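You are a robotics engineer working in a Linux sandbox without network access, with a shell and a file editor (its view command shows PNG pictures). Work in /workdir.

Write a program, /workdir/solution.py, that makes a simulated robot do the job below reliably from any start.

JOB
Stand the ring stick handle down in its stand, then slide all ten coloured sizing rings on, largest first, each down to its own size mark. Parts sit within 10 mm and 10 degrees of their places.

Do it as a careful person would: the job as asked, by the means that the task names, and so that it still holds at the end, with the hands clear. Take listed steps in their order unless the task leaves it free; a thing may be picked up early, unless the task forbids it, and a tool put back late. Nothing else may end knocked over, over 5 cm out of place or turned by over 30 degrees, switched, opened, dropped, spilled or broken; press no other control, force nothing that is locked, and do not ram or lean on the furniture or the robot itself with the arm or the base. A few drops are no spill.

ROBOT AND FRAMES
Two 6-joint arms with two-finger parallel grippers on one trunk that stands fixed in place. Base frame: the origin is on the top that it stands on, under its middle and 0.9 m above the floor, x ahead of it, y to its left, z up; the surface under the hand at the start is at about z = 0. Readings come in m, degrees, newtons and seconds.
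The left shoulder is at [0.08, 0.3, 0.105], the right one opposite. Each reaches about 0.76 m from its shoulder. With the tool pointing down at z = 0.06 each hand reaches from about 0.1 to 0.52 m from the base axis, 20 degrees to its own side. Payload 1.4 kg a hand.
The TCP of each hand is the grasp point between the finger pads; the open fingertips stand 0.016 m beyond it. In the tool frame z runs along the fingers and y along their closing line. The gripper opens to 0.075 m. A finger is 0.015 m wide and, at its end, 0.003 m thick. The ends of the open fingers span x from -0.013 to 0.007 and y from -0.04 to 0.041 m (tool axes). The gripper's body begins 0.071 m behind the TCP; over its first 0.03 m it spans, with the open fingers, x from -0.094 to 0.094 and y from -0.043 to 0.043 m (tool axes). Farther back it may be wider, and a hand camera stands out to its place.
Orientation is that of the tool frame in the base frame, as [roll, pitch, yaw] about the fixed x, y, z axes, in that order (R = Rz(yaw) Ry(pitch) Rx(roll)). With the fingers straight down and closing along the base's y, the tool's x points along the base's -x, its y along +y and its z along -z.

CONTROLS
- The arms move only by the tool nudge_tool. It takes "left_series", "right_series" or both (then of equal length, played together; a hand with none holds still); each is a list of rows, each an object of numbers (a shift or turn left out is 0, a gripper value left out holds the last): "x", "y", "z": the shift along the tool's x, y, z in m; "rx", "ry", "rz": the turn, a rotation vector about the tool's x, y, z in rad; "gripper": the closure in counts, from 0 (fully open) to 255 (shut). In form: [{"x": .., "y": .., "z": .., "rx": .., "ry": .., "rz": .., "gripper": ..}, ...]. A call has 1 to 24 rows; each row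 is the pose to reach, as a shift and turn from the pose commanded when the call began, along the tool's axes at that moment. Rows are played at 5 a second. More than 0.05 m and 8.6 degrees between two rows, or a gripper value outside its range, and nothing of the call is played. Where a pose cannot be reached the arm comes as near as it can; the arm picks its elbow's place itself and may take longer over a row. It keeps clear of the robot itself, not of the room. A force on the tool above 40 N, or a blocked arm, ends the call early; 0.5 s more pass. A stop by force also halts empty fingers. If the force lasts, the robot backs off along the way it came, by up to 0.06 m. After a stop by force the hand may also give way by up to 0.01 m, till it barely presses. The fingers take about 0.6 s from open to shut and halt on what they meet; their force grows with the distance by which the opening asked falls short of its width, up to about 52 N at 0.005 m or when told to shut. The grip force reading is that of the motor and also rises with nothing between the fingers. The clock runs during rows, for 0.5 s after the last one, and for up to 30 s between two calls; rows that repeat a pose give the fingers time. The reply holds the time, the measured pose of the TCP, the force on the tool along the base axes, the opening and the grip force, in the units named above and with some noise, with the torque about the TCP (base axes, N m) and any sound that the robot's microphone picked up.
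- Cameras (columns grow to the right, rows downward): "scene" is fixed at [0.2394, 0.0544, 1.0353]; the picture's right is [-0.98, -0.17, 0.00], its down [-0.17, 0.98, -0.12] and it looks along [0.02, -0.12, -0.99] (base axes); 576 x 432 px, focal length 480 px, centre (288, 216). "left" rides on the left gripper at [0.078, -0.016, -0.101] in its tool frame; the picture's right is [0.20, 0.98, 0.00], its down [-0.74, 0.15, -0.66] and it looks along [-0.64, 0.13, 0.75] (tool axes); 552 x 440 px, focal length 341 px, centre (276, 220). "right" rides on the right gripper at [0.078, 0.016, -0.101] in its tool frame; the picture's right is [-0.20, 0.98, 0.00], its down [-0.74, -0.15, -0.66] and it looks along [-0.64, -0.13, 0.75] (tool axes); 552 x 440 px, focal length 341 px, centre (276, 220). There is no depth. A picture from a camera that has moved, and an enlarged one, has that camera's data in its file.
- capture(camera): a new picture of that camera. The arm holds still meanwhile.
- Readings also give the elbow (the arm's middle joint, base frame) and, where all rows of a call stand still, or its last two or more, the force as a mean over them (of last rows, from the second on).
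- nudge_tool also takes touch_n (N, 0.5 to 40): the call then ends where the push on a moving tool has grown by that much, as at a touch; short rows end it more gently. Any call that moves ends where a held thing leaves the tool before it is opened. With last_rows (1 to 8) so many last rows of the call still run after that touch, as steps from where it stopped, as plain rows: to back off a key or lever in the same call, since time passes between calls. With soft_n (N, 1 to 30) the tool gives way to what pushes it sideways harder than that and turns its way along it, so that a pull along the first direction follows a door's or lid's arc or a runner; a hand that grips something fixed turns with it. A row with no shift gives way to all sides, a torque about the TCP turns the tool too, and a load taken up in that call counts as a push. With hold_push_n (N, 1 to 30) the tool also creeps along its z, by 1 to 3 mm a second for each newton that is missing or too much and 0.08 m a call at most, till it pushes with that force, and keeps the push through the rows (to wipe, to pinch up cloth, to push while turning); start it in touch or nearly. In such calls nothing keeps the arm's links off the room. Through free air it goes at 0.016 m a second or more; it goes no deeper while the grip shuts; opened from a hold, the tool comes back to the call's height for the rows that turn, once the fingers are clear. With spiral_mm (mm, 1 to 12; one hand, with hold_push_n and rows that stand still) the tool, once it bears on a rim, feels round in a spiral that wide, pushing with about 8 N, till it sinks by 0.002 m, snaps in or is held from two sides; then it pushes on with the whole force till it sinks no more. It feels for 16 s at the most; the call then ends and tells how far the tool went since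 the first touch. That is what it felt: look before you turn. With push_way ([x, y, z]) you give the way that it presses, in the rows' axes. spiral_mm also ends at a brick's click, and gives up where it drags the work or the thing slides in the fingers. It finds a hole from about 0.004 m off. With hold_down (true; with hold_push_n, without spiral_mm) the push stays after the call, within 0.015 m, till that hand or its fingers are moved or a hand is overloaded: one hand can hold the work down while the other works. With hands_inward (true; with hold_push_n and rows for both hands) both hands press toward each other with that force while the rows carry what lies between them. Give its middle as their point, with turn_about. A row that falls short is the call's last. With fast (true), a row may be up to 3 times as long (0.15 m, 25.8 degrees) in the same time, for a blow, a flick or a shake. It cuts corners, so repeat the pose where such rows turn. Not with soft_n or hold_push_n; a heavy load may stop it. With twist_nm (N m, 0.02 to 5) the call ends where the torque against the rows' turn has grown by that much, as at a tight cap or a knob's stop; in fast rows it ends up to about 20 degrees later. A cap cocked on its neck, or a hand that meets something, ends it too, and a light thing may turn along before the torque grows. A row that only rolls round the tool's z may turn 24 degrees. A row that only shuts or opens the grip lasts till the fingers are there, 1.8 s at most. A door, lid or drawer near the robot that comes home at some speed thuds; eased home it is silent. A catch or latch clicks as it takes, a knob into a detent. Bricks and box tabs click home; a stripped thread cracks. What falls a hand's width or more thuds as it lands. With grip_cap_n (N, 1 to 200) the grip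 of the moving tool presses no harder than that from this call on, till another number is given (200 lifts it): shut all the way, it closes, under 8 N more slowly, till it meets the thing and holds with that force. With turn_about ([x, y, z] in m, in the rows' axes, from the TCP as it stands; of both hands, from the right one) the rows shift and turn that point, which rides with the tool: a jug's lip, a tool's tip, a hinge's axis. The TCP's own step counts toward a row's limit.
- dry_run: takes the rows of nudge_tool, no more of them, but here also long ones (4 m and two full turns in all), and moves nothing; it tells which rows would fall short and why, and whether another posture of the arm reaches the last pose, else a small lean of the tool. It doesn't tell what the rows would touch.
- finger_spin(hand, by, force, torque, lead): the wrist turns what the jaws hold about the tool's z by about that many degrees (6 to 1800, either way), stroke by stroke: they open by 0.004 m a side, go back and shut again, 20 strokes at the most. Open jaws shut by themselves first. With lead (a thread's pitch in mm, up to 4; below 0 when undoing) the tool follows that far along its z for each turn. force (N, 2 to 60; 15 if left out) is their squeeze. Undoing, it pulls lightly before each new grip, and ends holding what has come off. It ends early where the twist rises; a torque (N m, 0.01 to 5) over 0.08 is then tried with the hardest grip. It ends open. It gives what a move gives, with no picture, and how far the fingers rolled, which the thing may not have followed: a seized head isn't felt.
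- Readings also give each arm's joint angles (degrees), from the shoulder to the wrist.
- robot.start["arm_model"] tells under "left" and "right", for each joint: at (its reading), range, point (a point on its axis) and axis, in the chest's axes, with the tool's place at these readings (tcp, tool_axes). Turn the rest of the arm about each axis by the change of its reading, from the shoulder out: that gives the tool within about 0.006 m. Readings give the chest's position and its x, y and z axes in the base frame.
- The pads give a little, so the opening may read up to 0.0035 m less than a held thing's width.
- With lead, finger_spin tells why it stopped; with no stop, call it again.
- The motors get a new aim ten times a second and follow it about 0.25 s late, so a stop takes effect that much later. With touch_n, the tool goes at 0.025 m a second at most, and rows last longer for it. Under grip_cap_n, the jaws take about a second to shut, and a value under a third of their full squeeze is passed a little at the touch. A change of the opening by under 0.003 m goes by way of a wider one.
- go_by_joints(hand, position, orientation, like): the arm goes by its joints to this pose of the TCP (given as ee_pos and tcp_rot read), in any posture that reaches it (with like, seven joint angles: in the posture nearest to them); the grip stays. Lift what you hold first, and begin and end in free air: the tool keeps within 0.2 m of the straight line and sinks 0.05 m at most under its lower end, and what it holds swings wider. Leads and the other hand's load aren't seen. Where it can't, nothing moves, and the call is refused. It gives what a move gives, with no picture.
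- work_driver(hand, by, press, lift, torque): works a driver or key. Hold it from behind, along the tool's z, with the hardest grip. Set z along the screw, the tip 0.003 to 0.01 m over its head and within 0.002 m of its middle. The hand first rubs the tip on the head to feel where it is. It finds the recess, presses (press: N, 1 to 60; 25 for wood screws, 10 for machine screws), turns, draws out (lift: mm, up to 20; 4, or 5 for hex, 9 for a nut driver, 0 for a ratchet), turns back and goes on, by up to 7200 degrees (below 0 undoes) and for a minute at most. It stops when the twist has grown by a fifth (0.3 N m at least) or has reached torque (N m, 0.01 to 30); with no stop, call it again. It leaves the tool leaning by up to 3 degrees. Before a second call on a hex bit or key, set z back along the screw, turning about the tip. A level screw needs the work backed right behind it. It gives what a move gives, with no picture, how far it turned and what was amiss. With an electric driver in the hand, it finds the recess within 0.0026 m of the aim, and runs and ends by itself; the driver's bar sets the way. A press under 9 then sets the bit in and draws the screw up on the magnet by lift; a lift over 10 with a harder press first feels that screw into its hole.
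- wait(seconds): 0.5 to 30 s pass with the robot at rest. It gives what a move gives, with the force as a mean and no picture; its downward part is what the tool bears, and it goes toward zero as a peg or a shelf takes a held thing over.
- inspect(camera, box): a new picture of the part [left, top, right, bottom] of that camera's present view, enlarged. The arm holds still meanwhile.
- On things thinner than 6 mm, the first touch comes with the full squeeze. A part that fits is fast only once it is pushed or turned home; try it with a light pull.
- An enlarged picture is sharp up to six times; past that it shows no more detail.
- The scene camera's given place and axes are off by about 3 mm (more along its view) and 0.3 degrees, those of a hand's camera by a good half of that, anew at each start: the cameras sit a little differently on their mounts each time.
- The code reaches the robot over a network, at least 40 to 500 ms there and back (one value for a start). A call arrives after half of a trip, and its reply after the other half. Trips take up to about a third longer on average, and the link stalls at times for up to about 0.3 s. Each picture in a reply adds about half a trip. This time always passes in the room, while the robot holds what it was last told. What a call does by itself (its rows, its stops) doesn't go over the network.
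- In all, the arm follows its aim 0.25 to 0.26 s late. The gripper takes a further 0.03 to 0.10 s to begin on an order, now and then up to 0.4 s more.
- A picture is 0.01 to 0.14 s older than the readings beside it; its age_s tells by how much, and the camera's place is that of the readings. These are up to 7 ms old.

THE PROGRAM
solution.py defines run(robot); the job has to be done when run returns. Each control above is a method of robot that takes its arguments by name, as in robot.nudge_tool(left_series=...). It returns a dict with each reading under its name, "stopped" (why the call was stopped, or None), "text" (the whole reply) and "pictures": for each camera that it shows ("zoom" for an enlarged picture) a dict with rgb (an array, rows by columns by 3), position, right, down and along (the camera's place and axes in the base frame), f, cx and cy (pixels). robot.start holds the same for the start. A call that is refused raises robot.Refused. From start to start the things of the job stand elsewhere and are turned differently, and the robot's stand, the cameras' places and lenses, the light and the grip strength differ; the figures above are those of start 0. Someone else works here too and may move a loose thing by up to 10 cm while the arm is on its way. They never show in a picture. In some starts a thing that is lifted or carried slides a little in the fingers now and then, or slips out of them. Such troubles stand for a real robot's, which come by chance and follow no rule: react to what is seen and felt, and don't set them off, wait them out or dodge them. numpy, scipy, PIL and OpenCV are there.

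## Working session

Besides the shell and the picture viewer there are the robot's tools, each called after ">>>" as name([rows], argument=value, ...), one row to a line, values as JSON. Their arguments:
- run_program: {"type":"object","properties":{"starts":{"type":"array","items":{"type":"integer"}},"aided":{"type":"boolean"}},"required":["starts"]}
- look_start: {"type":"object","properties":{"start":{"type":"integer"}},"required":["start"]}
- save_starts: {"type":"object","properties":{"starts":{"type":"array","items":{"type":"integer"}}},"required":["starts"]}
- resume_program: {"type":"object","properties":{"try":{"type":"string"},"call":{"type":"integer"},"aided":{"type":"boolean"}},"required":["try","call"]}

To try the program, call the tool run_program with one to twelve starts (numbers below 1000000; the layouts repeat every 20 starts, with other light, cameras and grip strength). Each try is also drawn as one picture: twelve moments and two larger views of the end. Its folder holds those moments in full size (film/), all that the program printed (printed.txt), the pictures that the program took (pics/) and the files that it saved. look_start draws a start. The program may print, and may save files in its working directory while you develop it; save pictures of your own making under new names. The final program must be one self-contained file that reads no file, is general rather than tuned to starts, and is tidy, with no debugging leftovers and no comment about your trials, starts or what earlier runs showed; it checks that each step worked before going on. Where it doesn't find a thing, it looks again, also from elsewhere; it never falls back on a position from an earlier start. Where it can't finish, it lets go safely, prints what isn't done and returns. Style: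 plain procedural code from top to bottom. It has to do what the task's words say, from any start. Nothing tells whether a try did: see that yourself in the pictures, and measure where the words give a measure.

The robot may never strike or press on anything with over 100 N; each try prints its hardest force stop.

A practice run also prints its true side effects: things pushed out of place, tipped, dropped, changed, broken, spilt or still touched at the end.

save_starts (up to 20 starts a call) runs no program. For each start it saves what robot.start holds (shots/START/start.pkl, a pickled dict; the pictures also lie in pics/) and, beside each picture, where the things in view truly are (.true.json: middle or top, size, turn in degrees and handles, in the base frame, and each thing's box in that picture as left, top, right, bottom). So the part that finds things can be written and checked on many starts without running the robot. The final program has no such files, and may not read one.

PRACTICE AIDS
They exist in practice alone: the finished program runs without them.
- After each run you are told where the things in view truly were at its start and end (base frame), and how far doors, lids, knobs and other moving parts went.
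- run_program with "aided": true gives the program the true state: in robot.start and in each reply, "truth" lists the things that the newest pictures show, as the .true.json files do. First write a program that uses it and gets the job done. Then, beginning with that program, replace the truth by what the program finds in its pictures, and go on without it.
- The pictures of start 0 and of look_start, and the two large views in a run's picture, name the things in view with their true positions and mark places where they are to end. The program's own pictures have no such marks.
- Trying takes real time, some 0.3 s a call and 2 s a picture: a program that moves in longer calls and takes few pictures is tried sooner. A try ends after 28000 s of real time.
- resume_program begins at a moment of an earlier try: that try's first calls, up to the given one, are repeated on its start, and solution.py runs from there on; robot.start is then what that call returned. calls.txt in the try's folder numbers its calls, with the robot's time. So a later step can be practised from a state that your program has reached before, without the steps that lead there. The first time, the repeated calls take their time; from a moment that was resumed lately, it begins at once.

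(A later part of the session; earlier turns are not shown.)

```bash
cd /workdir; ls; wc -l src/*.py dbg.py; cat src/p1_base.py
```

```text
build.sh
cal.pkl
cal0.py
cal1.py
cal2.py
cal3.py
cal4.py
cal5.py
dbg.py
dev.py
e1.py
e2.py
e3.py
e4.py
e5.py
e6.py
e7.py
e8.py
e9.py
ed.py
g1.py
g2.py
kin.py
kin0.py
lib.py
lib_old.py
mont.py
o1
o2
off.py
pics
pl.py
runs
shots
solution.py
src
start0
t.py
vis0.py
  238 src/p1_base.py
  477 src/p2_vision.py
  206 src/p3_motion.py
  235 src/p4_look.py
  157 src/p5_stick.py
  240 src/p6_rings.py
   70 src/p7_job.py
   35 dbg.py
 1658 total
"""Stand the ring stick in its stand and slide the ten sizing rings on, largest first."""
import sys  # DEBUG
import warnings
from copy import copy
from functools import partial
from types import SimpleNamespace

import cv2
import numpy as np
from scipy.ndimage import map_coordinates
from scipy.optimize import least_squares
from scipy.spatial import cKDTree
from scipy.spatial.transform import Rotation

UP = np.array([0.0, 0.0, 1.0])

# The colour key on the size boards: ring colour -> ring size, largest first.
SIZES = {"blue": 13, "orange": 12, "green": 11, "pink": 10, "black": 9,
         "red": 8, "white": 7, "purple": 6, "yellow": 5, "teal": 4}
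# Hue, spread of hue, and the saturations over which a pixel comes to count as that colour.
HUES = {"blue": (226, 16, 0.2, 0.45), "orange": (22, 8, 0.58, 0.72), "green": (118, 28, 0.2, 0.4),
        "pink": (345, 17, 0.15, 0.3), "red": (2, 10, 0.5, 0.68), "purple": (276, 22, 0.2, 0.45),
        "yellow": (48, 6, 0.6, 0.74), "teal": (176, 18, 0.25, 0.45)}
# So many points of an outline are judged together as one stretch of edge.
STRETCH = 8
RING_HALF = 0.004
RING_WALL = 0.0018
BOARD_TOP = 0.006
BOARD_LABELS = (("black", "blue", "purple", "green", "teal"), ("white", "orange", "yellow", "red", "pink"))
STICK_LENGTH = 0.29
TIP_RADIUS = 0.00568
TAPER = 0.03
STICK_WEIGHT = 3.5
STICK_BALANCE = 0.178
COLLAR = 0.22
HANDLE_RADIUS = 0.0125
HOLE_RADIUS = 0.014
STAND_TOP = 0.06
STAND_RADIUS = 0.045
TIP_HEIGHT = 0.302
BENCH = (0.05, 0.75, -0.85, 0.85)


# ---------------------------------------------------------------- geometry

def unit(v):
    return v / np.linalg.norm(v, axis=-1, keepdims=True)


def ramp(x, low, high):
    return np.clip((x - low) / (high - low), 0, 1)


def rot(axis, degrees):
    c, s = np.cos(np.radians(degrees)), np.sin(np.radians(degrees))
    if axis == "x":
        return np.array([[1, 0, 0], [0, c, -s], [0, s, c]])
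    if axis == "y":
        return np.array([[c, 0, s], [0, 1, 0], [-s, 0, c]])
    return np.array([[c, -s, 0], [s, c, 0], [0, 0, 1]])


def turn(vector):
    return cv2.Rodrigues(np.asarray(vector, float))[0]


def angle_between(a, b):
    return np.degrees(np.arccos(np.clip(unit(a) @ unit(b), -1, 1)))


def across(axis):
    """Two unit vectors at right angles to the axis and to each other."""
    first = unit(np.cross(axis, np.eye(3)[np.argmin(abs(axis))]))
    return first, np.cross(axis, first)


def circle(axis, count=48):
    first, second = across(axis)
    angles = np.linspace(0, 2 * np.pi, count, endpoint=False)[:, None]
    return np.cos(angles) * first + np.sin(angles) * second


def inner_radius(name):
    return (11.63 + 0.8128 * SIZES[name]) / 2000


def outer_radius(name):
    return inner_radius(name) + RING_WALL


def stick_radius(from_tip):
    return np.minimum(TIP_RADIUS + TAPER * from_tip, HANDLE_RADIUS)


def mark_depth(name):
    """Distance from the stick's tip to this ring's size mark."""
    return (inner_radius(name) - TIP_RADIUS) / TAPER


def gap_to_segment(points, start, end):
    share = np.clip((points - start) @ (end - start) / ((end - start) @ (end - start)), 0, 1)
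    return np.linalg.norm(points - start - share[..., None] * (end - start), axis=-1)


# ---------------------------------------------------------------- the arms

DOWN = np.diag([-1.0, 1.0, -1.0])
LIMITS = np.array([[-148, 173], [-88, 118], [16, 175], [-88, 88], [10, 170], [-118, 118]], float)
UPPER_ARM = 0.264
FOREARM = np.array([0.245, 0.0, 0.06])
WRIST_LINK = 0.074
WRIST = np.array([-0.044, 0.0, -0.1663])
# For each joint in degrees: how far it trails its command and its play; for each N m of load, how much
# farther it trails, the give of its motor, which the readings show, and of its gear, which they don't.
FRICTION = np.array([0.5, 0.3, 0.25, 0.8, 0.8, 0.85])
PLAY = np.array([0.1, 0.0, 0.0, 0.0, 0.0, 0.0])
DRAG = np.array([0.0, 0.137, 0.137, 0.12, 0.12, 0.12])
SOFTNESS = np.array([0.72, 0.72, 0.72, 5.7, 5.7, 5.7])
FLEX = np.array([0.0, 0.05, 0.15, 0.24, 1.2, 0.5])
SHOULDER, ELBOW = 1, 2
PARKED = np.array([-85.0, -25, 95, 80, 90, 0])
HOME = np.array([0.0, 25, 75, 80, 90, 0])
OPENING = 0.075
PAD_CORNER = np.array([0.0065, 0.0, 0.016])
# Balls that cover the gripper's body: x, y and z in the tool frame, and the radius.
BODY_BALLS = np.array([[x, y, -0.074, 0.025] for x in (-0.078, -0.044, -0.01) for y in (-0.026, 0.026)])
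FINGER_BALLS = np.array([[0, 0.003, 0.008, 0.008], [-0.007, 0.006, -0.01, 0.014], [-0.014, 0.01, -0.035, 0.021],
                         [-0.045, 0.01, -0.05, 0.016]])


def make_arm(hand, side):
    along = unit(np.array([-0.6428, 0.1333 * side, 0.7544]))
    right = unit(np.cross(along, UP))
    return SimpleNamespace(hand=hand, side=side, root=np.array([0.06, 0.3 * side, 0.105]),
                           base=np.eye(3), offsets=np.zeros(6), flex=FLEX, slack=np.zeros(6),
                           trim=np.zeros((2, 6)), urge=np.zeros((2, 6)), weight=0.0,
                           mount=np.array([0.0778, -0.0161 * side, -0.1012]),
                           lens=np.column_stack([right, np.cross(along, right), along]),
                           reading=np.zeros(6), command=np.zeros(6), width=OPENING, load=np.zeros((0, 4)))


def links(arm, q):
    """Shoulder, elbow, both wrist points, the TCP and the tool's axes for six joint angles."""
    axes = arm.base @ rot("z", -arm.side * q[0])
    shoulder = arm.root + 0.02 * axes[:, 0]
    axes = axes @ rot("y", q[1])
    elbow = shoulder + UPPER_ARM * axes[:, 2]
    axes = axes @ rot("y", q[2] - 90)
    knuckle = elbow + axes @ FOREARM
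    axes = axes @ rot("y", q[3] - 90)
    wrist = knuckle - WRIST_LINK * axes[:, 2]
    axes = axes @ rot("x", arm.side * (q[4] - 90)) @ rot("z", arm.side * q[5]) @ DOWN
    return shoulder, elbow, knuckle, wrist, wrist - axes @ WRIST, axes


def forward(arm, q):
    return links(arm, q)[4:]


def inverse(arm, tcp, axes):
    """Joint angles for a pose of the tool with the elbow up, or None where it is too far."""
    wrist = (tcp + axes @ WRIST - arm.root) @ arm.base
    yaw = np.degrees(np.arctan2(wrist[1], wrist[0]))
    m = rot("z", -yaw) @ arm.base.T @ axes @ DOWN
    pitch = np.arctan2(m[0, 2], m[2, 2])
    swing = -np.degrees(np.arcsin(np.clip(m[1, 2], -1, 1)))
    roll = np.degrees(np.arctan2(m[1, 0], m[1, 1]))
    out = np.hypot(wrist[0], wrist[1]) - 0.02 + WRIST_LINK * np.sin(pitch)
    rise = wrist[2] + WRIST_LINK * np.cos(pitch)
    fore = np.hypot(FOREARM[0], FOREARM[2])
    cosine = (out ** 2 + rise ** 2 - UPPER_ARM ** 2 - fore ** 2) / (2 * UPPER_ARM * fore)
    if abs(cosine) > 1:
        return None
    bend = np.arccos(cosine)
    shoulder = np.degrees(np.arctan2(out, rise) - np.arctan2(fore * np.sin(bend), UPPER_ARM + fore * cosine))
    elbow = np.degrees(bend + np.arctan2(FOREARM[2], FOREARM[0]))
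    return np.array([-arm.side * yaw, shoulder, elbow, np.degrees(pitch) + 180 - shoulder - elbow,
                     90 + arm.side * swing, arm.side * roll])


def joint_margin(q):
    """Degrees to the nearest joint limit, or to where the wrist comes over the arm's own foot."""
    if q is None:
        return -99.0
    upper, fore, hand = np.radians(np.cumsum(q[1:4]))
    out = UPPER_ARM * np.sin(upper) + FOREARM[0] * np.sin(fore) - FOREARM[2] * np.cos(fore) + WRIST_LINK * np.sin(hand)
    return min((q - LIMITS[:, 0]).min(), (LIMITS[:, 1] - q).min(), 400 * (out - 0.03))


def leaning(heading, tilt):
    """Tool axes with the fingers swung forward from straight down; they close level."""
    return rot("z", heading) @ rot("y", -tilt) @ DOWN


def bearing_from(arm, point):
    d = point - arm.root
    return np.degrees(np.arctan2(d[1], d[0]))


def weight_torque(arm, q, own=1.0):
    """About how hard the weight of the arm and of what it holds turns each joint, in N m."""
    shoulder, elbow, knuckle, wrist, tcp, axes = links(arm, q)
    pitch = arm.base @ rot("z", -arm.side * q[0])[:, 1]
    swing = arm.side * axes @ DOWN @ rot("z", -arm.side * q[5])[:, 0]
    hinges = np.array([UP, pitch, pitch, pitch, swing, -arm.side * axes[:, 2]])
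    middles = np.array([(shoulder + elbow) / 2, (elbow + knuckle) / 2, wrist, wrist + 0.06 * axes[:, 2], tcp])
    borne = np.triu(np.ones((5, 5)))[[0, 0, 1, 2, 3, 3]] * [11.8 * own, 8.8 * own, 8.0 * own, 5.9 * own, arm.weight]
    moments = borne @ middles - borne.sum(1)[:, None] * [shoulder, shoulder, elbow, knuckle, wrist, wrist]
    return moments[:, 0] * hinges[:, 1] - moments[:, 1] * hinges[:, 0]


def friction(arm, q):
    return FRICTION + DRAG * abs(weight_torque(arm, q))


def angles(arm):
    """Where the joints truly stand, going by the motors' readings and the arm's calibration."""
    q = arm.reading + arm.offsets + arm.slack
    return q + arm.flex * weight_torque(arm, q)


def camera_pose(arm, q):
    tcp, axes = forward(arm, q)
    right, down, along = (axes @ arm.lens).T
    return {"position": tcp + axes @ arm.mount, "right": right, "down": down, "along": along}


def arm_balls(arm, q):
    """Centres and radii of balls that cover an arm from its elbow on, and what it holds."""
    _, elbow, knuckle, wrist, tcp, axes = links(arm, q)
    crook = elbow + rot("z", -arm.side * q[0]) @ rot("y", q[1] + q[2] - 90) @ [0.06, 0, 0.06]
    finger = FINGER_BALLS + [0, arm.width / 2, 0, 0]
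    camera = [[0.089, -0.018 * arm.side, -0.111, 0.018], [0.045, -0.01 * arm.side, -0.115, 0.02]]
    tool = np.vstack([BODY_BALLS, finger, finger * [1, -1, 1, 1], camera, arm.load])
    limbs = np.vstack([elbow, np.linspace(crook, knuckle, 5), wrist, wrist + 0.045 * axes[:, 2]])
    return np.vstack([tcp + tool[:, :3] @ axes.T, limbs]), np.concatenate([tool[:, 3], [0.048] * len(limbs)])
```

```bash
cd /workdir; cat src/p2_vision.py
```

```text
# ---------------------------------------------------------------- pictures

def project(pic, points):
    """Column and row, as array indices, at which points show in a picture."""
    d = np.asarray(points) - pic["position"]
    depth = np.maximum(d @ pic["along"], 1e-3)
    return np.stack([pic["cx"] + pic["f"] * (d @ pic["right"]) / depth,
                     pic["cy"] + pic["f"] * (d @ pic["down"]) / depth], -1) - 0.5


def ray(pic, pixel):
    pixel = np.asarray(pixel, float) + 0.5
    return unit(pic["along"] * pic["f"] + (pixel[..., :1] - pic["cx"]) * pic["right"]
                + (pixel[..., 1:] - pic["cy"]) * pic["down"])


def at_height(pic, point, z):
    """The point at height z that shows in the same pixel as the given one."""
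    d = point - pic["position"]
    return pic["position"] + d * (z - pic["position"][2]) / d[2]


def on_plane(pic, pixel, point, normal):
    """Where the sight line of a pixel meets the plane through a point."""
    way = ray(pic, pixel)
    return pic["position"] + way * ((point - pic["position"]) @ normal) / (way @ normal)


def in_view(pic, points, border=0):
    pixels = project(pic, points)
    return ((pixels >= border) & (pixels <= np.array(pic["rgb"].shape[1::-1]) - 1 - border)).all(-1)


def to_hsv(rgb):
    return np.moveaxis(cv2.cvtColor(rgb, cv2.COLOR_RGB2HSV), -1, 0)


def wood_colour(rgb):
    """Median colour of the bench top in a picture, or None where little of it shows."""
    small = np.ascontiguousarray(rgb[::4, ::4], np.float32) / 255
    hue, sat, value = to_hsv(small)
    wood = (hue > 27) & (hue < 55) & (sat > 0.3) & (sat < 0.65) & (value > 0.45) & (value < 0.93)
    return np.median(small[wood], 0) if wood.mean() > 0.05 else None


def balanced(pic, gain):
    return dict(pic, rgb=pic["rgb"].astype(np.float32) * (np.asarray(gain, np.float32) / 255))


def evened(pic):
    """A picture with its brightness set by the bench top."""
    wood = wood_colour(pic["rgb"])
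    return balanced(pic, 1.0 if wood is None else 0.8 / wood[0])


def likeness(hsv, name):
    """How much each pixel looks like the named colour, from 0 to 1."""
    hue, sat, value = hsv
    if name == "white":
        return ramp(sat, 0.33, 0.18) * ramp(value, 0.55, 0.75)
    if name == "black":
        return ramp(value, 0.4, 0.22) * ramp(sat * value, 0.16, 0.08)
    middle, spread, pale, full = HUES[name]
    off = np.square(((hue - middle + 180) % 360 - 180) / spread)
    like = np.exp(-0.5 * np.minimum(off * off, 30)) * ramp(sat, pale, full) * ramp(value, 0.06, 0.16)
    return like * ramp(sat, 0.72, 0.58) if name == "pink" else like


def top_view(pic, box, z, step):
    """The picture laid out on the plane at height z; rows run along x and columns along y."""
    x, y = np.meshgrid(np.arange(box[0], box[1], step), np.arange(box[2], box[3], step), indexing="ij")
    pixels = project(pic, np.dstack([x, y, np.full_like(x, z)])).astype(np.float32)
    seen = cv2.remap(np.ones(pic["rgb"].shape[:2], np.uint8), pixels, None, cv2.INTER_NEAREST) > 0
    return cv2.remap(pic["rgb"], pixels, None, cv2.INTER_LINEAR, borderMode=cv2.BORDER_REPLICATE), seen


def box_around(point, half):
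    return point[0] - half, point[0] + half, point[1] - half, point[1] + half


def peak(score):
    """Row and column of the highest score, to a part of a pixel, and that score."""
    row, column = np.unravel_index(np.argmax(score[1:-1, 1:-1]), score[1:-1, 1:-1].shape)
    near = score[row:row + 3, column:column + 3]
    shift = [np.clip(0.5 * (a - c) / min(a - 2 * b + c, -1e-9), -0.5, 0.5) for a, b, c in (near[:, 1], near[1])]
    return np.array([row + 1, column + 1]) + shift, float(near[1, 1])


def edge_directions(rgb):
    """Direction of the edge at each pixel as a doubled angle, nearly free of its contrast."""
    rgb = cv2.GaussianBlur(rgb, (0, 0), 0.6)
    down, right = cv2.Scharr(rgb, -1, 0, 1) / 32, cv2.Scharr(rgb, -1, 1, 0) / 32
    dd, rr, dr = (np.einsum("ijk,ijk->ij", a, b) for a, b in ((down, down), (right, right), (down, right)))
    total = dd + rr + 0.035 ** 2
    return (dd - rr) / total, 2 * dr / total


def band(low, high):
    """A ring-shaped kernel between two radii in pixels, and the bearing of each of its pixels."""
    reach = int(high) + 2
    rows, columns = np.mgrid[-reach:reach + 1, -reach:reach + 1]
    radius = np.hypot(rows, columns)
    weight = ramp(radius, low - 0.5, low + 0.5) * ramp(radius, high + 0.5, high - 0.5)
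    return weight / weight.sum(), np.arctan2(columns, rows)


def roundness(edges, low, high):
    weight, bearing = band(low, high)
    return (cv2.filter2D(edges[0], -1, weight * np.cos(2 * bearing))
            + cv2.filter2D(edges[1], -1, weight * np.sin(2 * bearing)))


def polar(image, centre, radii, count=64):
    """The image sampled round a centre: one row for each bearing, one column for each radius."""
    bearings = np.linspace(0, 2 * np.pi, count, endpoint=False)[:, None]
    places = [centre[0] + radii * np.cos(bearings), centre[1] + radii * np.sin(bearings)]
    return map_coordinates(image, places, order=1, mode="nearest"), bearings


def ring_evidence(edges, like, centre, low, high):
    """Near 1 where an edge runs all the way round the centre and the band has the colour."""
    radii = np.arange(low - 1.5, high + 2, 0.5)
    (first, bearings), (second, _) = polar(edges[0], centre, radii), polar(edges[1], centre, radii)
    strength = np.hypot(first, second) + 1e-6
    aligned = np.maximum(first * np.cos(2 * bearings) + second * np.sin(2 * bearings), 0) / strength
    closed = np.sort(strength * aligned ** 4, axis=1)[:, -4:].mean()
    on = np.sort(polar(like, centre, radii)[0], axis=1)[:, -3:].mean()
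    inside = polar(like, centre, np.arange(2, low - 4))[0].mean()
    outside = polar(like, centre, np.arange(high + 5, high + 9))[0].mean()
    return closed ** 2 * ramp(on - 0.75 * max(inside, outside), 0, 0.7) ** 0.5


def find_rings(pic, box, names, step=0.0006):
    """The best place and its score for each named ring lying in the box, seen from above."""
    rgb, seen = top_view(pic, box, 2 * RING_HALF, step)
    edges, hsv = edge_directions(rgb), to_hsv(rgb)
    candidates = []
    for name in names:
        low, high = inner_radius(name) / step, outer_radius(name) / step
        like = likeness(hsv, name)
        colour = np.sqrt(np.maximum(cv2.filter2D(like, -1, band(low, high + 1)[0]), 0))
        rough = np.maximum(roundness(edges, low - 1, high + 1), 0) ** 2 * colour * seen
        for _ in range(12):
            place = peak(rough)[0]
            cv2.circle(rough, (int(place[1]), int(place[0])), int(high), 0, -1)
            point = np.array([box[0] + place[0] * step, box[2] + place[1] * step, 2 * RING_HALF])
            on_bench = ramp((polar(hsv[2], place, np.array([0.026 / step]))[0] > 0.33).mean(), 0.35, 0.6)
            candidates.append((ring_evidence(edges, like, place, low, high) * on_bench, name, point))
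    # Shadows and highlights make any ring a little black or white, so those two choose last.
    found = {}
    for score, name, point in sorted(candidates, key=lambda c: -c[0] * (1 if c[1] in HUES else 0.6)):
        if name not in found and all(np.linalg.norm(point - other) > 0.012 for other, _ in found.values()):
            found[name] = point, score
    return found


def find_stand(pic, box):
    """The middle of the stand's mouth and a score."""
    step = 0.002
    rgb, seen = top_view(pic, box, 0.005, step)
    slate = ramp(rgb[..., 2] / (rgb[..., 0] + 0.01), 0.9, 1.1) * ramp(rgb.max(2), 0.6, 0.45) * seen
    radius = STAND_RADIUS / step
    place, score = peak(cv2.filter2D(slate, -1, band(0.5 * radius, radius - 1)[0])
                        - cv2.filter2D(slate, -1, band(radius + 1, radius + 5)[0]))
    foot = np.array([box[0] + place[0] * step, box[2] + place[1] * step])
    step, box = 0.0005, box_around(foot, 0.04)
    edges = edge_directions(2 * top_view(pic, box, STAND_TOP, step)[0])
    mouth = roundness(edges, 0.013 / step, 0.015 / step) + 0.5 * roundness(edges, 0.019 / step, 0.021 / step)
    place, sharp = peak(mouth[60:-60, 60:-60])
    return np.array([*(np.array(box[::2]) + (place + 60) * step), STAND_TOP]), min(score, sharp)


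def find_tip(pic, near, reach):
    """The tip of the standing stick, seen from above with its dark centre hole, and a score."""
    step, box = 0.00025, box_around(near, reach + 0.007)
    rgb = top_view(pic, box, TIP_HEIGHT, step)[0]
    edges, shade = edge_directions(2 * rgb), np.log(rgb.mean(2) + 0.05)
    hole = cv2.filter2D(shade, -1, band(12, 18)[0]) - cv2.filter2D(shade, -1, band(0, 8)[0])
    scores = (roundness(edges, 9, 11) + roundness(edges, 21, 23)) / 2 * ramp(hole, 0, 0.3)
    place, score = peak(scores[26:-26, 26:-26])
    return np.array([*(np.array(box[::2]) + (place + 26) * step), TIP_HEIGHT]), score


def strip(pic, tip, axis, along, aside):
    """The picture sampled along a stick's axis (rows) and across it as the camera sees it (columns)."""
    sideways = unit(np.cross(axis, tip - pic["position"]))
    points = tip + along[:, None, None] * axis + aside[..., None] * sideways
    pixels = project(pic, points).astype(np.float32)
    return cv2.remap(pic["rgb"], pixels, None, cv2.INTER_LINEAR, borderMode=cv2.BORDER_REPLICATE), sideways


def refine_lying_stick(pic, tip, axis):
    """Fit the stick's two long edges and its black collar; the axis runs from tip to handle."""
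    along, aside = np.arange(0.03, 0.27, 0.002), np.arange(-0.03, 0.0301, 0.0005)
    rgb, sideways = strip(pic, tip, axis, along, aside)
    rgb = cv2.blur(rgb, (1, 3))
    edge = np.minimum(np.linalg.norm(np.gradient(rgb, axis=1), axis=2), 0.06) / 0.06
    edge *= ramp(to_hsv(rgb)[1], 0.25, 0.45)
    shifts = np.arange(-0.012, 0.0121, 0.0004)
    share = along / STICK_LENGTH
    middle = shifts[:, None, None] * (1 - share) + shifts[None, :, None] * share
    rows = np.broadcast_to(np.arange(len(along)), middle.shape)
    fit = sum(map_coordinates(edge, [rows, (middle + s * stick_radius(along) + 0.03) / 0.0005], order=1).mean(2)
              for s in (-1, 1)) / 2
    place, straight = peak(fit)
    first, last = shifts[0] + place * 0.0004
    ends = [at_height(pic, end + shift * sideways, end[2])
            for end, shift in ((tip, first), (tip + STICK_LENGTH * axis, last))]
    tip, axis = ends[0], unit(ends[1] - ends[0])
    along = np.arange(COLLAR - 0.04, COLLAR + 0.04, 0.0005)
    value = strip(pic, tip + 0.011 * UP, axis, along, np.arange(-0.005, 0.0051, 0.001))[0].mean((1, 2))
    value = np.convolve(value, np.ones(5) / 5, "same")
    dip = np.minimum(value[:-24], value[24:]) - value[12:-12]
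    return tip + (along[12 + np.argmax(dip)] - COLLAR) * axis, axis, straight * ramp(dip.max(), 0.05, 0.3)


def find_lying_stick(pic, box):
    """Tip, axis and score of the stick where it lies on the bench."""
    step = 0.002
    rgb, seen = top_view(pic, box, 0.015, step)
    _, sat, value = to_hsv(cv2.blur(rgb, (3, 3)))
    steel = ramp(sat, 0.45, 0.25) * ramp(value, 0.35, 0.5) * seen
    rows, columns = np.mgrid[-76:77, -76:77] * step
    rough = []
    for heading in np.radians(np.arange(0, 180, 3)):
        along = rows * np.cos(heading) + columns * np.sin(heading)
        aside = columns * np.cos(heading) - rows * np.sin(heading)
        lanes = [(abs(along) < 0.145) & (abs(aside - offset) < 0.004) for offset in (0, -0.018, 0.018)]
        on, left, right = (cv2.filter2D(steel, -1, lane / lane.sum(), borderType=cv2.BORDER_CONSTANT)
                           for lane in lanes)
        place, score = peak(on - np.maximum(left, right))
        rough.append((score, heading, np.array(box[::2]) + place * step))
    fits = []
    for score, heading, middle in sorted(rough, key=lambda r: -r[0])[:3]:
        for way in (-1, 1):
            axis = unit(np.array([way * np.cos(heading), way * np.sin(heading), 0.029]))
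            tip, axis, fine = refine_lying_stick(pic, np.array([*middle, 0.01]) - axis * STICK_LENGTH / 2, axis)
            fits.append((tip, axis, fine * ramp(score, 0.1, 0.5)))
    return max(fits, key=lambda fit: fit[2])


def find_boards(pic):
    """Middle and long axis of each size board, and the middles of its labels."""
    step = 0.002
    hsv = to_hsv(top_view(pic, BENCH, BOARD_TOP, step)[0])
    grey = cv2.filter2D(ramp(hsv[1], 0.25, 0.15) * ramp(hsv[2], 0.25, 0.35), -1, band(11, 16)[0])
    boards = []
    for labels in BOARD_LABELS:
        spots = {}
        for index, name in enumerate(labels[1:], 1):
            place = peak(cv2.filter2D(likeness(hsv, name), -1, band(0, 9)[0]) * ramp(grey, 0.1, 0.35))[0]
            spots[index] = np.array([*(np.array(BENCH[::2]) + place * step), BOARD_TOP])
        pairs = [(a, b) for a in spots for b in spots
                 if a < b and abs(np.linalg.norm(spots[a] - spots[b]) - 0.05 * (b - a)) < 0.008]
        if len(pairs) >= 2:
            axis = unit(sum(spots[b] - spots[a] for a, b in pairs))
            third = np.mean([spots[i] - 0.05 * (i - 2) * axis for pair in pairs for i in pair], 0)
            boards.append(SimpleNamespace(middle=third + 0.0235 * np.cross(UP, axis), axis=axis,
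                                          labels=[third + 0.05 * (i - 2) * axis for i in range(5)]))
    return boards


def beyond_boards(boards, points):
    """How far points lie outside the nearest board; below zero they are over one."""
    gap = np.ones(points.shape[:-1])
    for board in boards:
        over = abs((points - board.middle) @ np.transpose([board.axis, np.cross(UP, board.axis)])) - [0.132, 0.038]
        gap = np.minimum(gap, np.minimum(over.max(-1), 0) + np.linalg.norm(np.maximum(over, 0), axis=-1))
    return gap


def find_clutter(pic, boards, known):
    """The spots of the bench where something lies other than the boards and the known things."""
    step = 0.004
    rgb, seen = top_view(dict(pic, rgb=cv2.blur(pic["rgb"], (5, 5))), BENCH, BOARD_TOP, step)
    hue, sat, value = hsv = to_hsv(rgb)
    usual = np.median(hsv[:, seen & (hue > 27) & (hue < 55)], 1)
    covered = seen & ((abs(hue - usual[0]) > 8) | (abs(sat - usual[1]) > 0.2) | (value < 0.55 * usual[2]))
    spots = np.pad(np.argwhere(covered) * step + BENCH[::2], ((0, 0), (0, 1)))
    for start, end, radius in known:
        spots = spots[gap_to_segment(spots, start, end) > radius]
    return spots[beyond_boards(boards, spots) > 0.01]


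def resting_place(pic, boards, top):
    """Middle of a ring seen from above, which lies on the bench, on a board or across its edge."""
    raised = ramp(beyond_boards(boards, top), 0.011, 0.001) * BOARD_TOP
    return at_height(pic, top, 2 * RING_HALF + raised) - RING_HALF * UP


def ring_outline(pic, name, centre, axis):
    """A ring's outer outline and the near rim of its bore, as pixels."""
    near = np.sign((pic["position"] - centre) @ axis) * RING_HALF * axis
    skin = np.vstack([centre + end + outer_radius(name) * circle(axis) for end in (near, -near)])
    outline = cv2.convexHull(project(pic, skin).astype(np.float32))[:, 0]
    return outline, project(pic, centre + near + (inner_radius(name) + 0.0002) * circle(axis))


def match_ring(pic, name, centre, reach, axis=UP):
    """The pixel within reach of the expected one where the ring's painted shape fits best, and a score."""
    expected = project(pic, centre)
    outline, bore = ring_outline(pic, name, centre, axis)
    half = int(1.2 * abs(outline - expected).max() + 2)
    left, top = np.maximum(expected - reach - half, 0).astype(int)
    right, bottom = np.maximum(expected + reach + half + 2, 0).astype(int)
    crop = pic["rgb"][top:bottom, left:right]
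    if min(crop.shape[:2]) < 2 * half + 4:
        return expected, 0.0
    mask = np.zeros((8 * half + 4,) * 2, np.uint8)
    for shape, value in ((outline, 255), (bore, 0)):
        cv2.fillConvexPoly(mask, np.int32(((shape - expected + half + 0.5) * 4 - 0.5) * 16), value, 8, 4)
    mask = cv2.resize(mask, None, fx=0.25, fy=0.25, interpolation=cv2.INTER_AREA).astype(np.float32) / 255
    like = likeness(to_hsv(np.ascontiguousarray(crop)), name).astype(np.float32)
    scores = cv2.matchTemplate(like, mask / mask.sum() - (1 - mask) / (1 - mask).sum(), cv2.TM_CCORR)
    place, score = peak(scores)
    return place[::-1] + (left + half, top + half), score if score >= scores.max() else 0.0


def match_label(pic, patch, point, reach):
    """The pixel at which a label, cut from the view from above, shows in this picture, and a score."""
    step = 0.001
    box = box_around(point, len(patch) * step / 2 + reach)
    rgb, seen = top_view(pic, box, BOARD_TOP, step)
    scores = cv2.matchTemplate(rgb, patch, cv2.TM_CCOEFF_NORMED)
    whole = cv2.matchTemplate(seen.astype(np.float32), np.ones(patch.shape[:2], np.float32), cv2.TM_CCORR)
    place, score = peak(scores)
    if whole[tuple(np.round(place).astype(int))] < 0.9 * patch[..., 0].size or score < scores.max():
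        score = 0.0
    return project(pic, point + [*(place * step - reach), 0]), score


def near_arc(pic, centre, axis, radius, reach):
    """A function that gives the shades some way outside a circle's near side, for each shift of the circle."""
    round_ = circle(axis, 96)
    toward = unit(np.cross(axis, np.cross(pic["position"] - centre, axis)))
    round_ = round_[round_ @ toward > 0.2]
    pixels = project(pic, centre + radius * round_)
    tangents = unit(project(pic, centre + radius * (round_ + 0.01 * np.cross(axis, round_))) - pixels)
    normals = tangents[:, ::-1] * [1, -1]
    normals *= np.sign(np.sum(normals * (pixels - project(pic, centre))))
    scale = pic["f"] / ((centre - pic["position"]) @ pic["along"])
    shade = np.log(cv2.GaussianBlur(pic["rgb"].mean(2), (0, 0), 0.8) + 0.03)
    size = (2 * int(reach * scale) + 1,) * 2
    return lambda outside: np.array([cv2.getRectSubPix(shade, size, tuple(pixel))
                                     for pixel in pixels + outside * scale * normals])


def best_shift(pic, centre, scores):
    place, score = peak(scores)
    return project(pic, centre) + place[::-1] - len(scores) // 2, score


def match_rim(pic, centre, axis, radius, reach, bright_inside):
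    """The pixel of the middle of a round edge, and a score."""
    shades = near_arc(pic, centre, axis, radius, reach)
    steps = [np.tanh(1.5 * (shades(-way) - shades(way))) for way in (0.0003, 0.001, 0.0025)]
    return best_shift(pic, centre, np.mean(steps, (0, 1)) * (1 if bright_inside else -1))


def match_collar(pic, centre, axis, reach):
    """The pixel of the middle of the stick's black collar, and a score."""
    shades = near_arc(pic, centre, axis, HANDLE_RADIUS, reach)
    dips = [np.tanh(1.5 * (np.minimum(shades(-way), shades(way)) - shades(0))) for way in (0.0012, 0.0025)]
    return best_shift(pic, centre, np.mean(dips, (0, 1)))


def arc(pic, centre, axis, radius, first, last, count):
    """Points of a circle between two bearings, in degrees from the side that faces the camera."""
    toward = unit(np.cross(axis, np.cross(pic["position"] - centre, axis)))
    bearings = np.radians(np.linspace(first, last, count))[:, None]
    return centre + radius * (np.cos(bearings) * toward + np.sin(bearings) * np.cross(axis, toward))


def flanks(pic, ends, radii, count):
    """The two straight edges that a cone shows between two points of its axis."""
    axis = unit(ends[1] - ends[0])
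    bearing = np.degrees(np.arccos(min(radii[0] / np.linalg.norm(np.cross(pic["position"] - ends[0], axis)), 1)))
    corners = [arc(pic, end, axis, radius, -bearing, bearing, 2) for end, radius in zip(ends, radii)]
    return list(np.linspace(*corners, count, axis=1))


def ring_lines(pic, centre, axis, name):
    """The edges that a ring shows from the side: both flanks, the far rim, the near rim and the bore."""
    axis, radius = axis * np.sign((pic["position"] - centre) @ axis), outer_radius(name)
    near, far = centre + RING_HALF * axis, centre - RING_HALF * axis
    return [*flanks(pic, (centre - 0.0035 * axis, centre + 0.0035 * axis), (radius, radius), 24),
            arc(pic, far, axis, radius - 0.0002, -80, 80, 48), arc(pic, near, axis, radius - 0.0003, 110, 250, 40),
            arc(pic, near, axis, inner_radius(name) + 0.0001, 0, 355, 64)]


def worn_ring_lines(pic, centre, axis, name):
    """The edges that a ring on the stick shows: both flanks and the near side of both rims."""
    rims = [arc(pic, centre + end * axis, axis, outer_radius(name) - 0.0003, -80, 80, 40) for end in (-RING_HALF, RING_HALF)]
    return ring_lines(pic, centre, axis, name)[:2] + rims


def tip_lines(pic, tip, axis):
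    """The edges that the stick's upper end shows from the side and a little above: flanks, rim and centre hole."""
    depths = np.array([0.001, 0.018])
    return [*flanks(pic, tip - depths[:, None] * axis, stick_radius(depths), 48),
            arc(pic, tip, axis, 0.0051, 95, 265, 32), arc(pic, tip, axis, 0.0025, 0, 349, 32)]


def traced(pic, lines):
    """The pixels of some lines, and the direction across the line at each."""
    pixels = [project(pic, line) for line in lines]
    tangents = np.vstack([np.gradient(each, axis=0) for each in pixels]) + 1e-9
    return np.vstack(pixels), unit(tangents)[:, ::-1] * [1, -1]


def sharp_detail(rgb):
    """The picture without its grain and without soft shading, such as the gloss on steel."""
    soft = cv2.GaussianBlur(rgb, (0, 0), 2.5)
    return (cv2.GaussianBlur(rgb, (0, 0), 0.8) - soft) / (soft.mean(2, keepdims=True) + 0.15)


def seek_outline(pic, shape, centre, axes, reach):
    """The place within reach across the view and the one of these axes that put a shape's lines on edges, and a score."""
    scale = pic["f"] / ((centre - pic["position"]) @ pic["along"])
    shrink = min(4000 / scale, 1)
    detail = sharp_detail(cv2.resize(pic["rgb"], None, fx=shrink, fy=shrink, interpolation=cv2.INTER_AREA))
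    size, tries = (2 * int(reach * scale * shrink) + 9,) * 2, []
    for axis in axes:
        pixels, normals = traced(pic, shape(pic, centre, axis))
        crowd = np.exp(-np.minimum(np.square((pixels[:, None] - pixels) / (0.0005 * scale)).sum(2), 30)).sum(1)
        steps = [cv2.getRectSubPix(detail, size, tuple(pixel + normal)) - cv2.getRectSubPix(detail, size, tuple(pixel - normal))
                 for pixel, normal in zip((pixels + 0.5) * shrink - 0.5, normals)]
        contrasts = np.linalg.norm(np.reshape(steps, (-1, STRETCH, *size, 3)).mean(1), axis=-1)
        crests = [contrast / (cv2.dilate(contrast, np.ones((7, 7))) + 0.02) for contrast in contrasts]
        place, score = peak(np.average(crests, 0, (1 / crowd).reshape(-1, STRETCH).sum(1))[3:-3, 3:-3])
        pixel = project(pic, centre) + (place[::-1] + 3 - size[0] // 2) / shrink
        tries.append((on_plane(pic, pixel, centre, centre - pic["position"]), axis, score))
    return max(tries, key=lambda each: each[2])


def fit_outline(pic, shape, centre, axes, reach, lean=0.05):
    """The place and axis of a shape whose size is known, and a score."""
    centre, axis, _ = seek_outline(pic, shape, centre, axes, reach)
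    scale = pic["f"] / ((centre - pic["position"]) @ pic["along"])
    detail, leans = sharp_detail(pic["rgb"]), lean * np.array(across(axis))

    def placed(unknowns):
        return centre + 0.004 * unknowns[:3], unit(axis + unknowns[3:] @ leans)

    def misfit(unknowns, found, normals, weights):
        off = np.sum((project(pic, np.vstack(shape(pic, *placed(unknowns)))) - found) * normals, 1) * weights
        return np.concatenate([np.sign(off) * np.sqrt(np.log1p(off ** 2)), unknowns])

    unknowns = np.zeros(5)
    for span in np.maximum(np.array([0.0008, 0.0006, 0.0005, 0.0005]) * scale, 4):
        pixels, normals = traced(pic, shape(pic, *placed(unknowns)))
        steps = np.arange(-span, span, 0.25)
        shades = cv2.remap(detail, np.float32(pixels[:, None] + steps[:, None] * normals[:, None]), None, cv2.INTER_CUBIC)
        shades = shades.reshape(-1, STRETCH, len(steps), 3).mean(1)
        contrast, steps = np.linalg.norm(shades[:, 8:] - shades[:, :-8], axis=2), steps[4:-4]
        nearest = np.repeat(steps[np.argmax(contrast * (1 - 0.7 * (steps / span) ** 2), 1)], STRETCH)
        sure = np.repeat(ramp(contrast.max(1), 0.008, 0.035), STRETCH)
        unknowns = least_squares(misfit, unknowns, args=(pixels + nearest[:, None] * normals, normals, 5 * sure / span),
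                                 max_nfev=8).x
    centre, axis = placed(unknowns)
    return centre, axis, seek_outline(pic, shape, centre, [axis], 0)[2]


def paint_share(pic, name, centre, axis):
    """How much of the wall of a ring, seen from the side, has the named colour."""
    wall = np.array([arc(pic, centre + height * axis, axis, outer_radius(name), -70, 70, 40)
                     for height in np.linspace(-0.003, 0.003, 7)])
    hsv = to_hsv(cv2.remap(pic["rgb"], np.float32(project(pic, wall)), None, cv2.INTER_LINEAR))
    print('      paint',name,np.median(hsv,(1,2)).round(2),likeness(hsv,name).mean().round(2))  # DEBUG
    return likeness(hsv, name).mean()


def crossing(pic, point, other_pic, other_point):
    """The point on one camera's sight line that, seen from above, lies on the other camera's too."""
    return on_plane(pic, project(pic, point), other_point, np.cross(other_point - other_pic["position"], UP))
```

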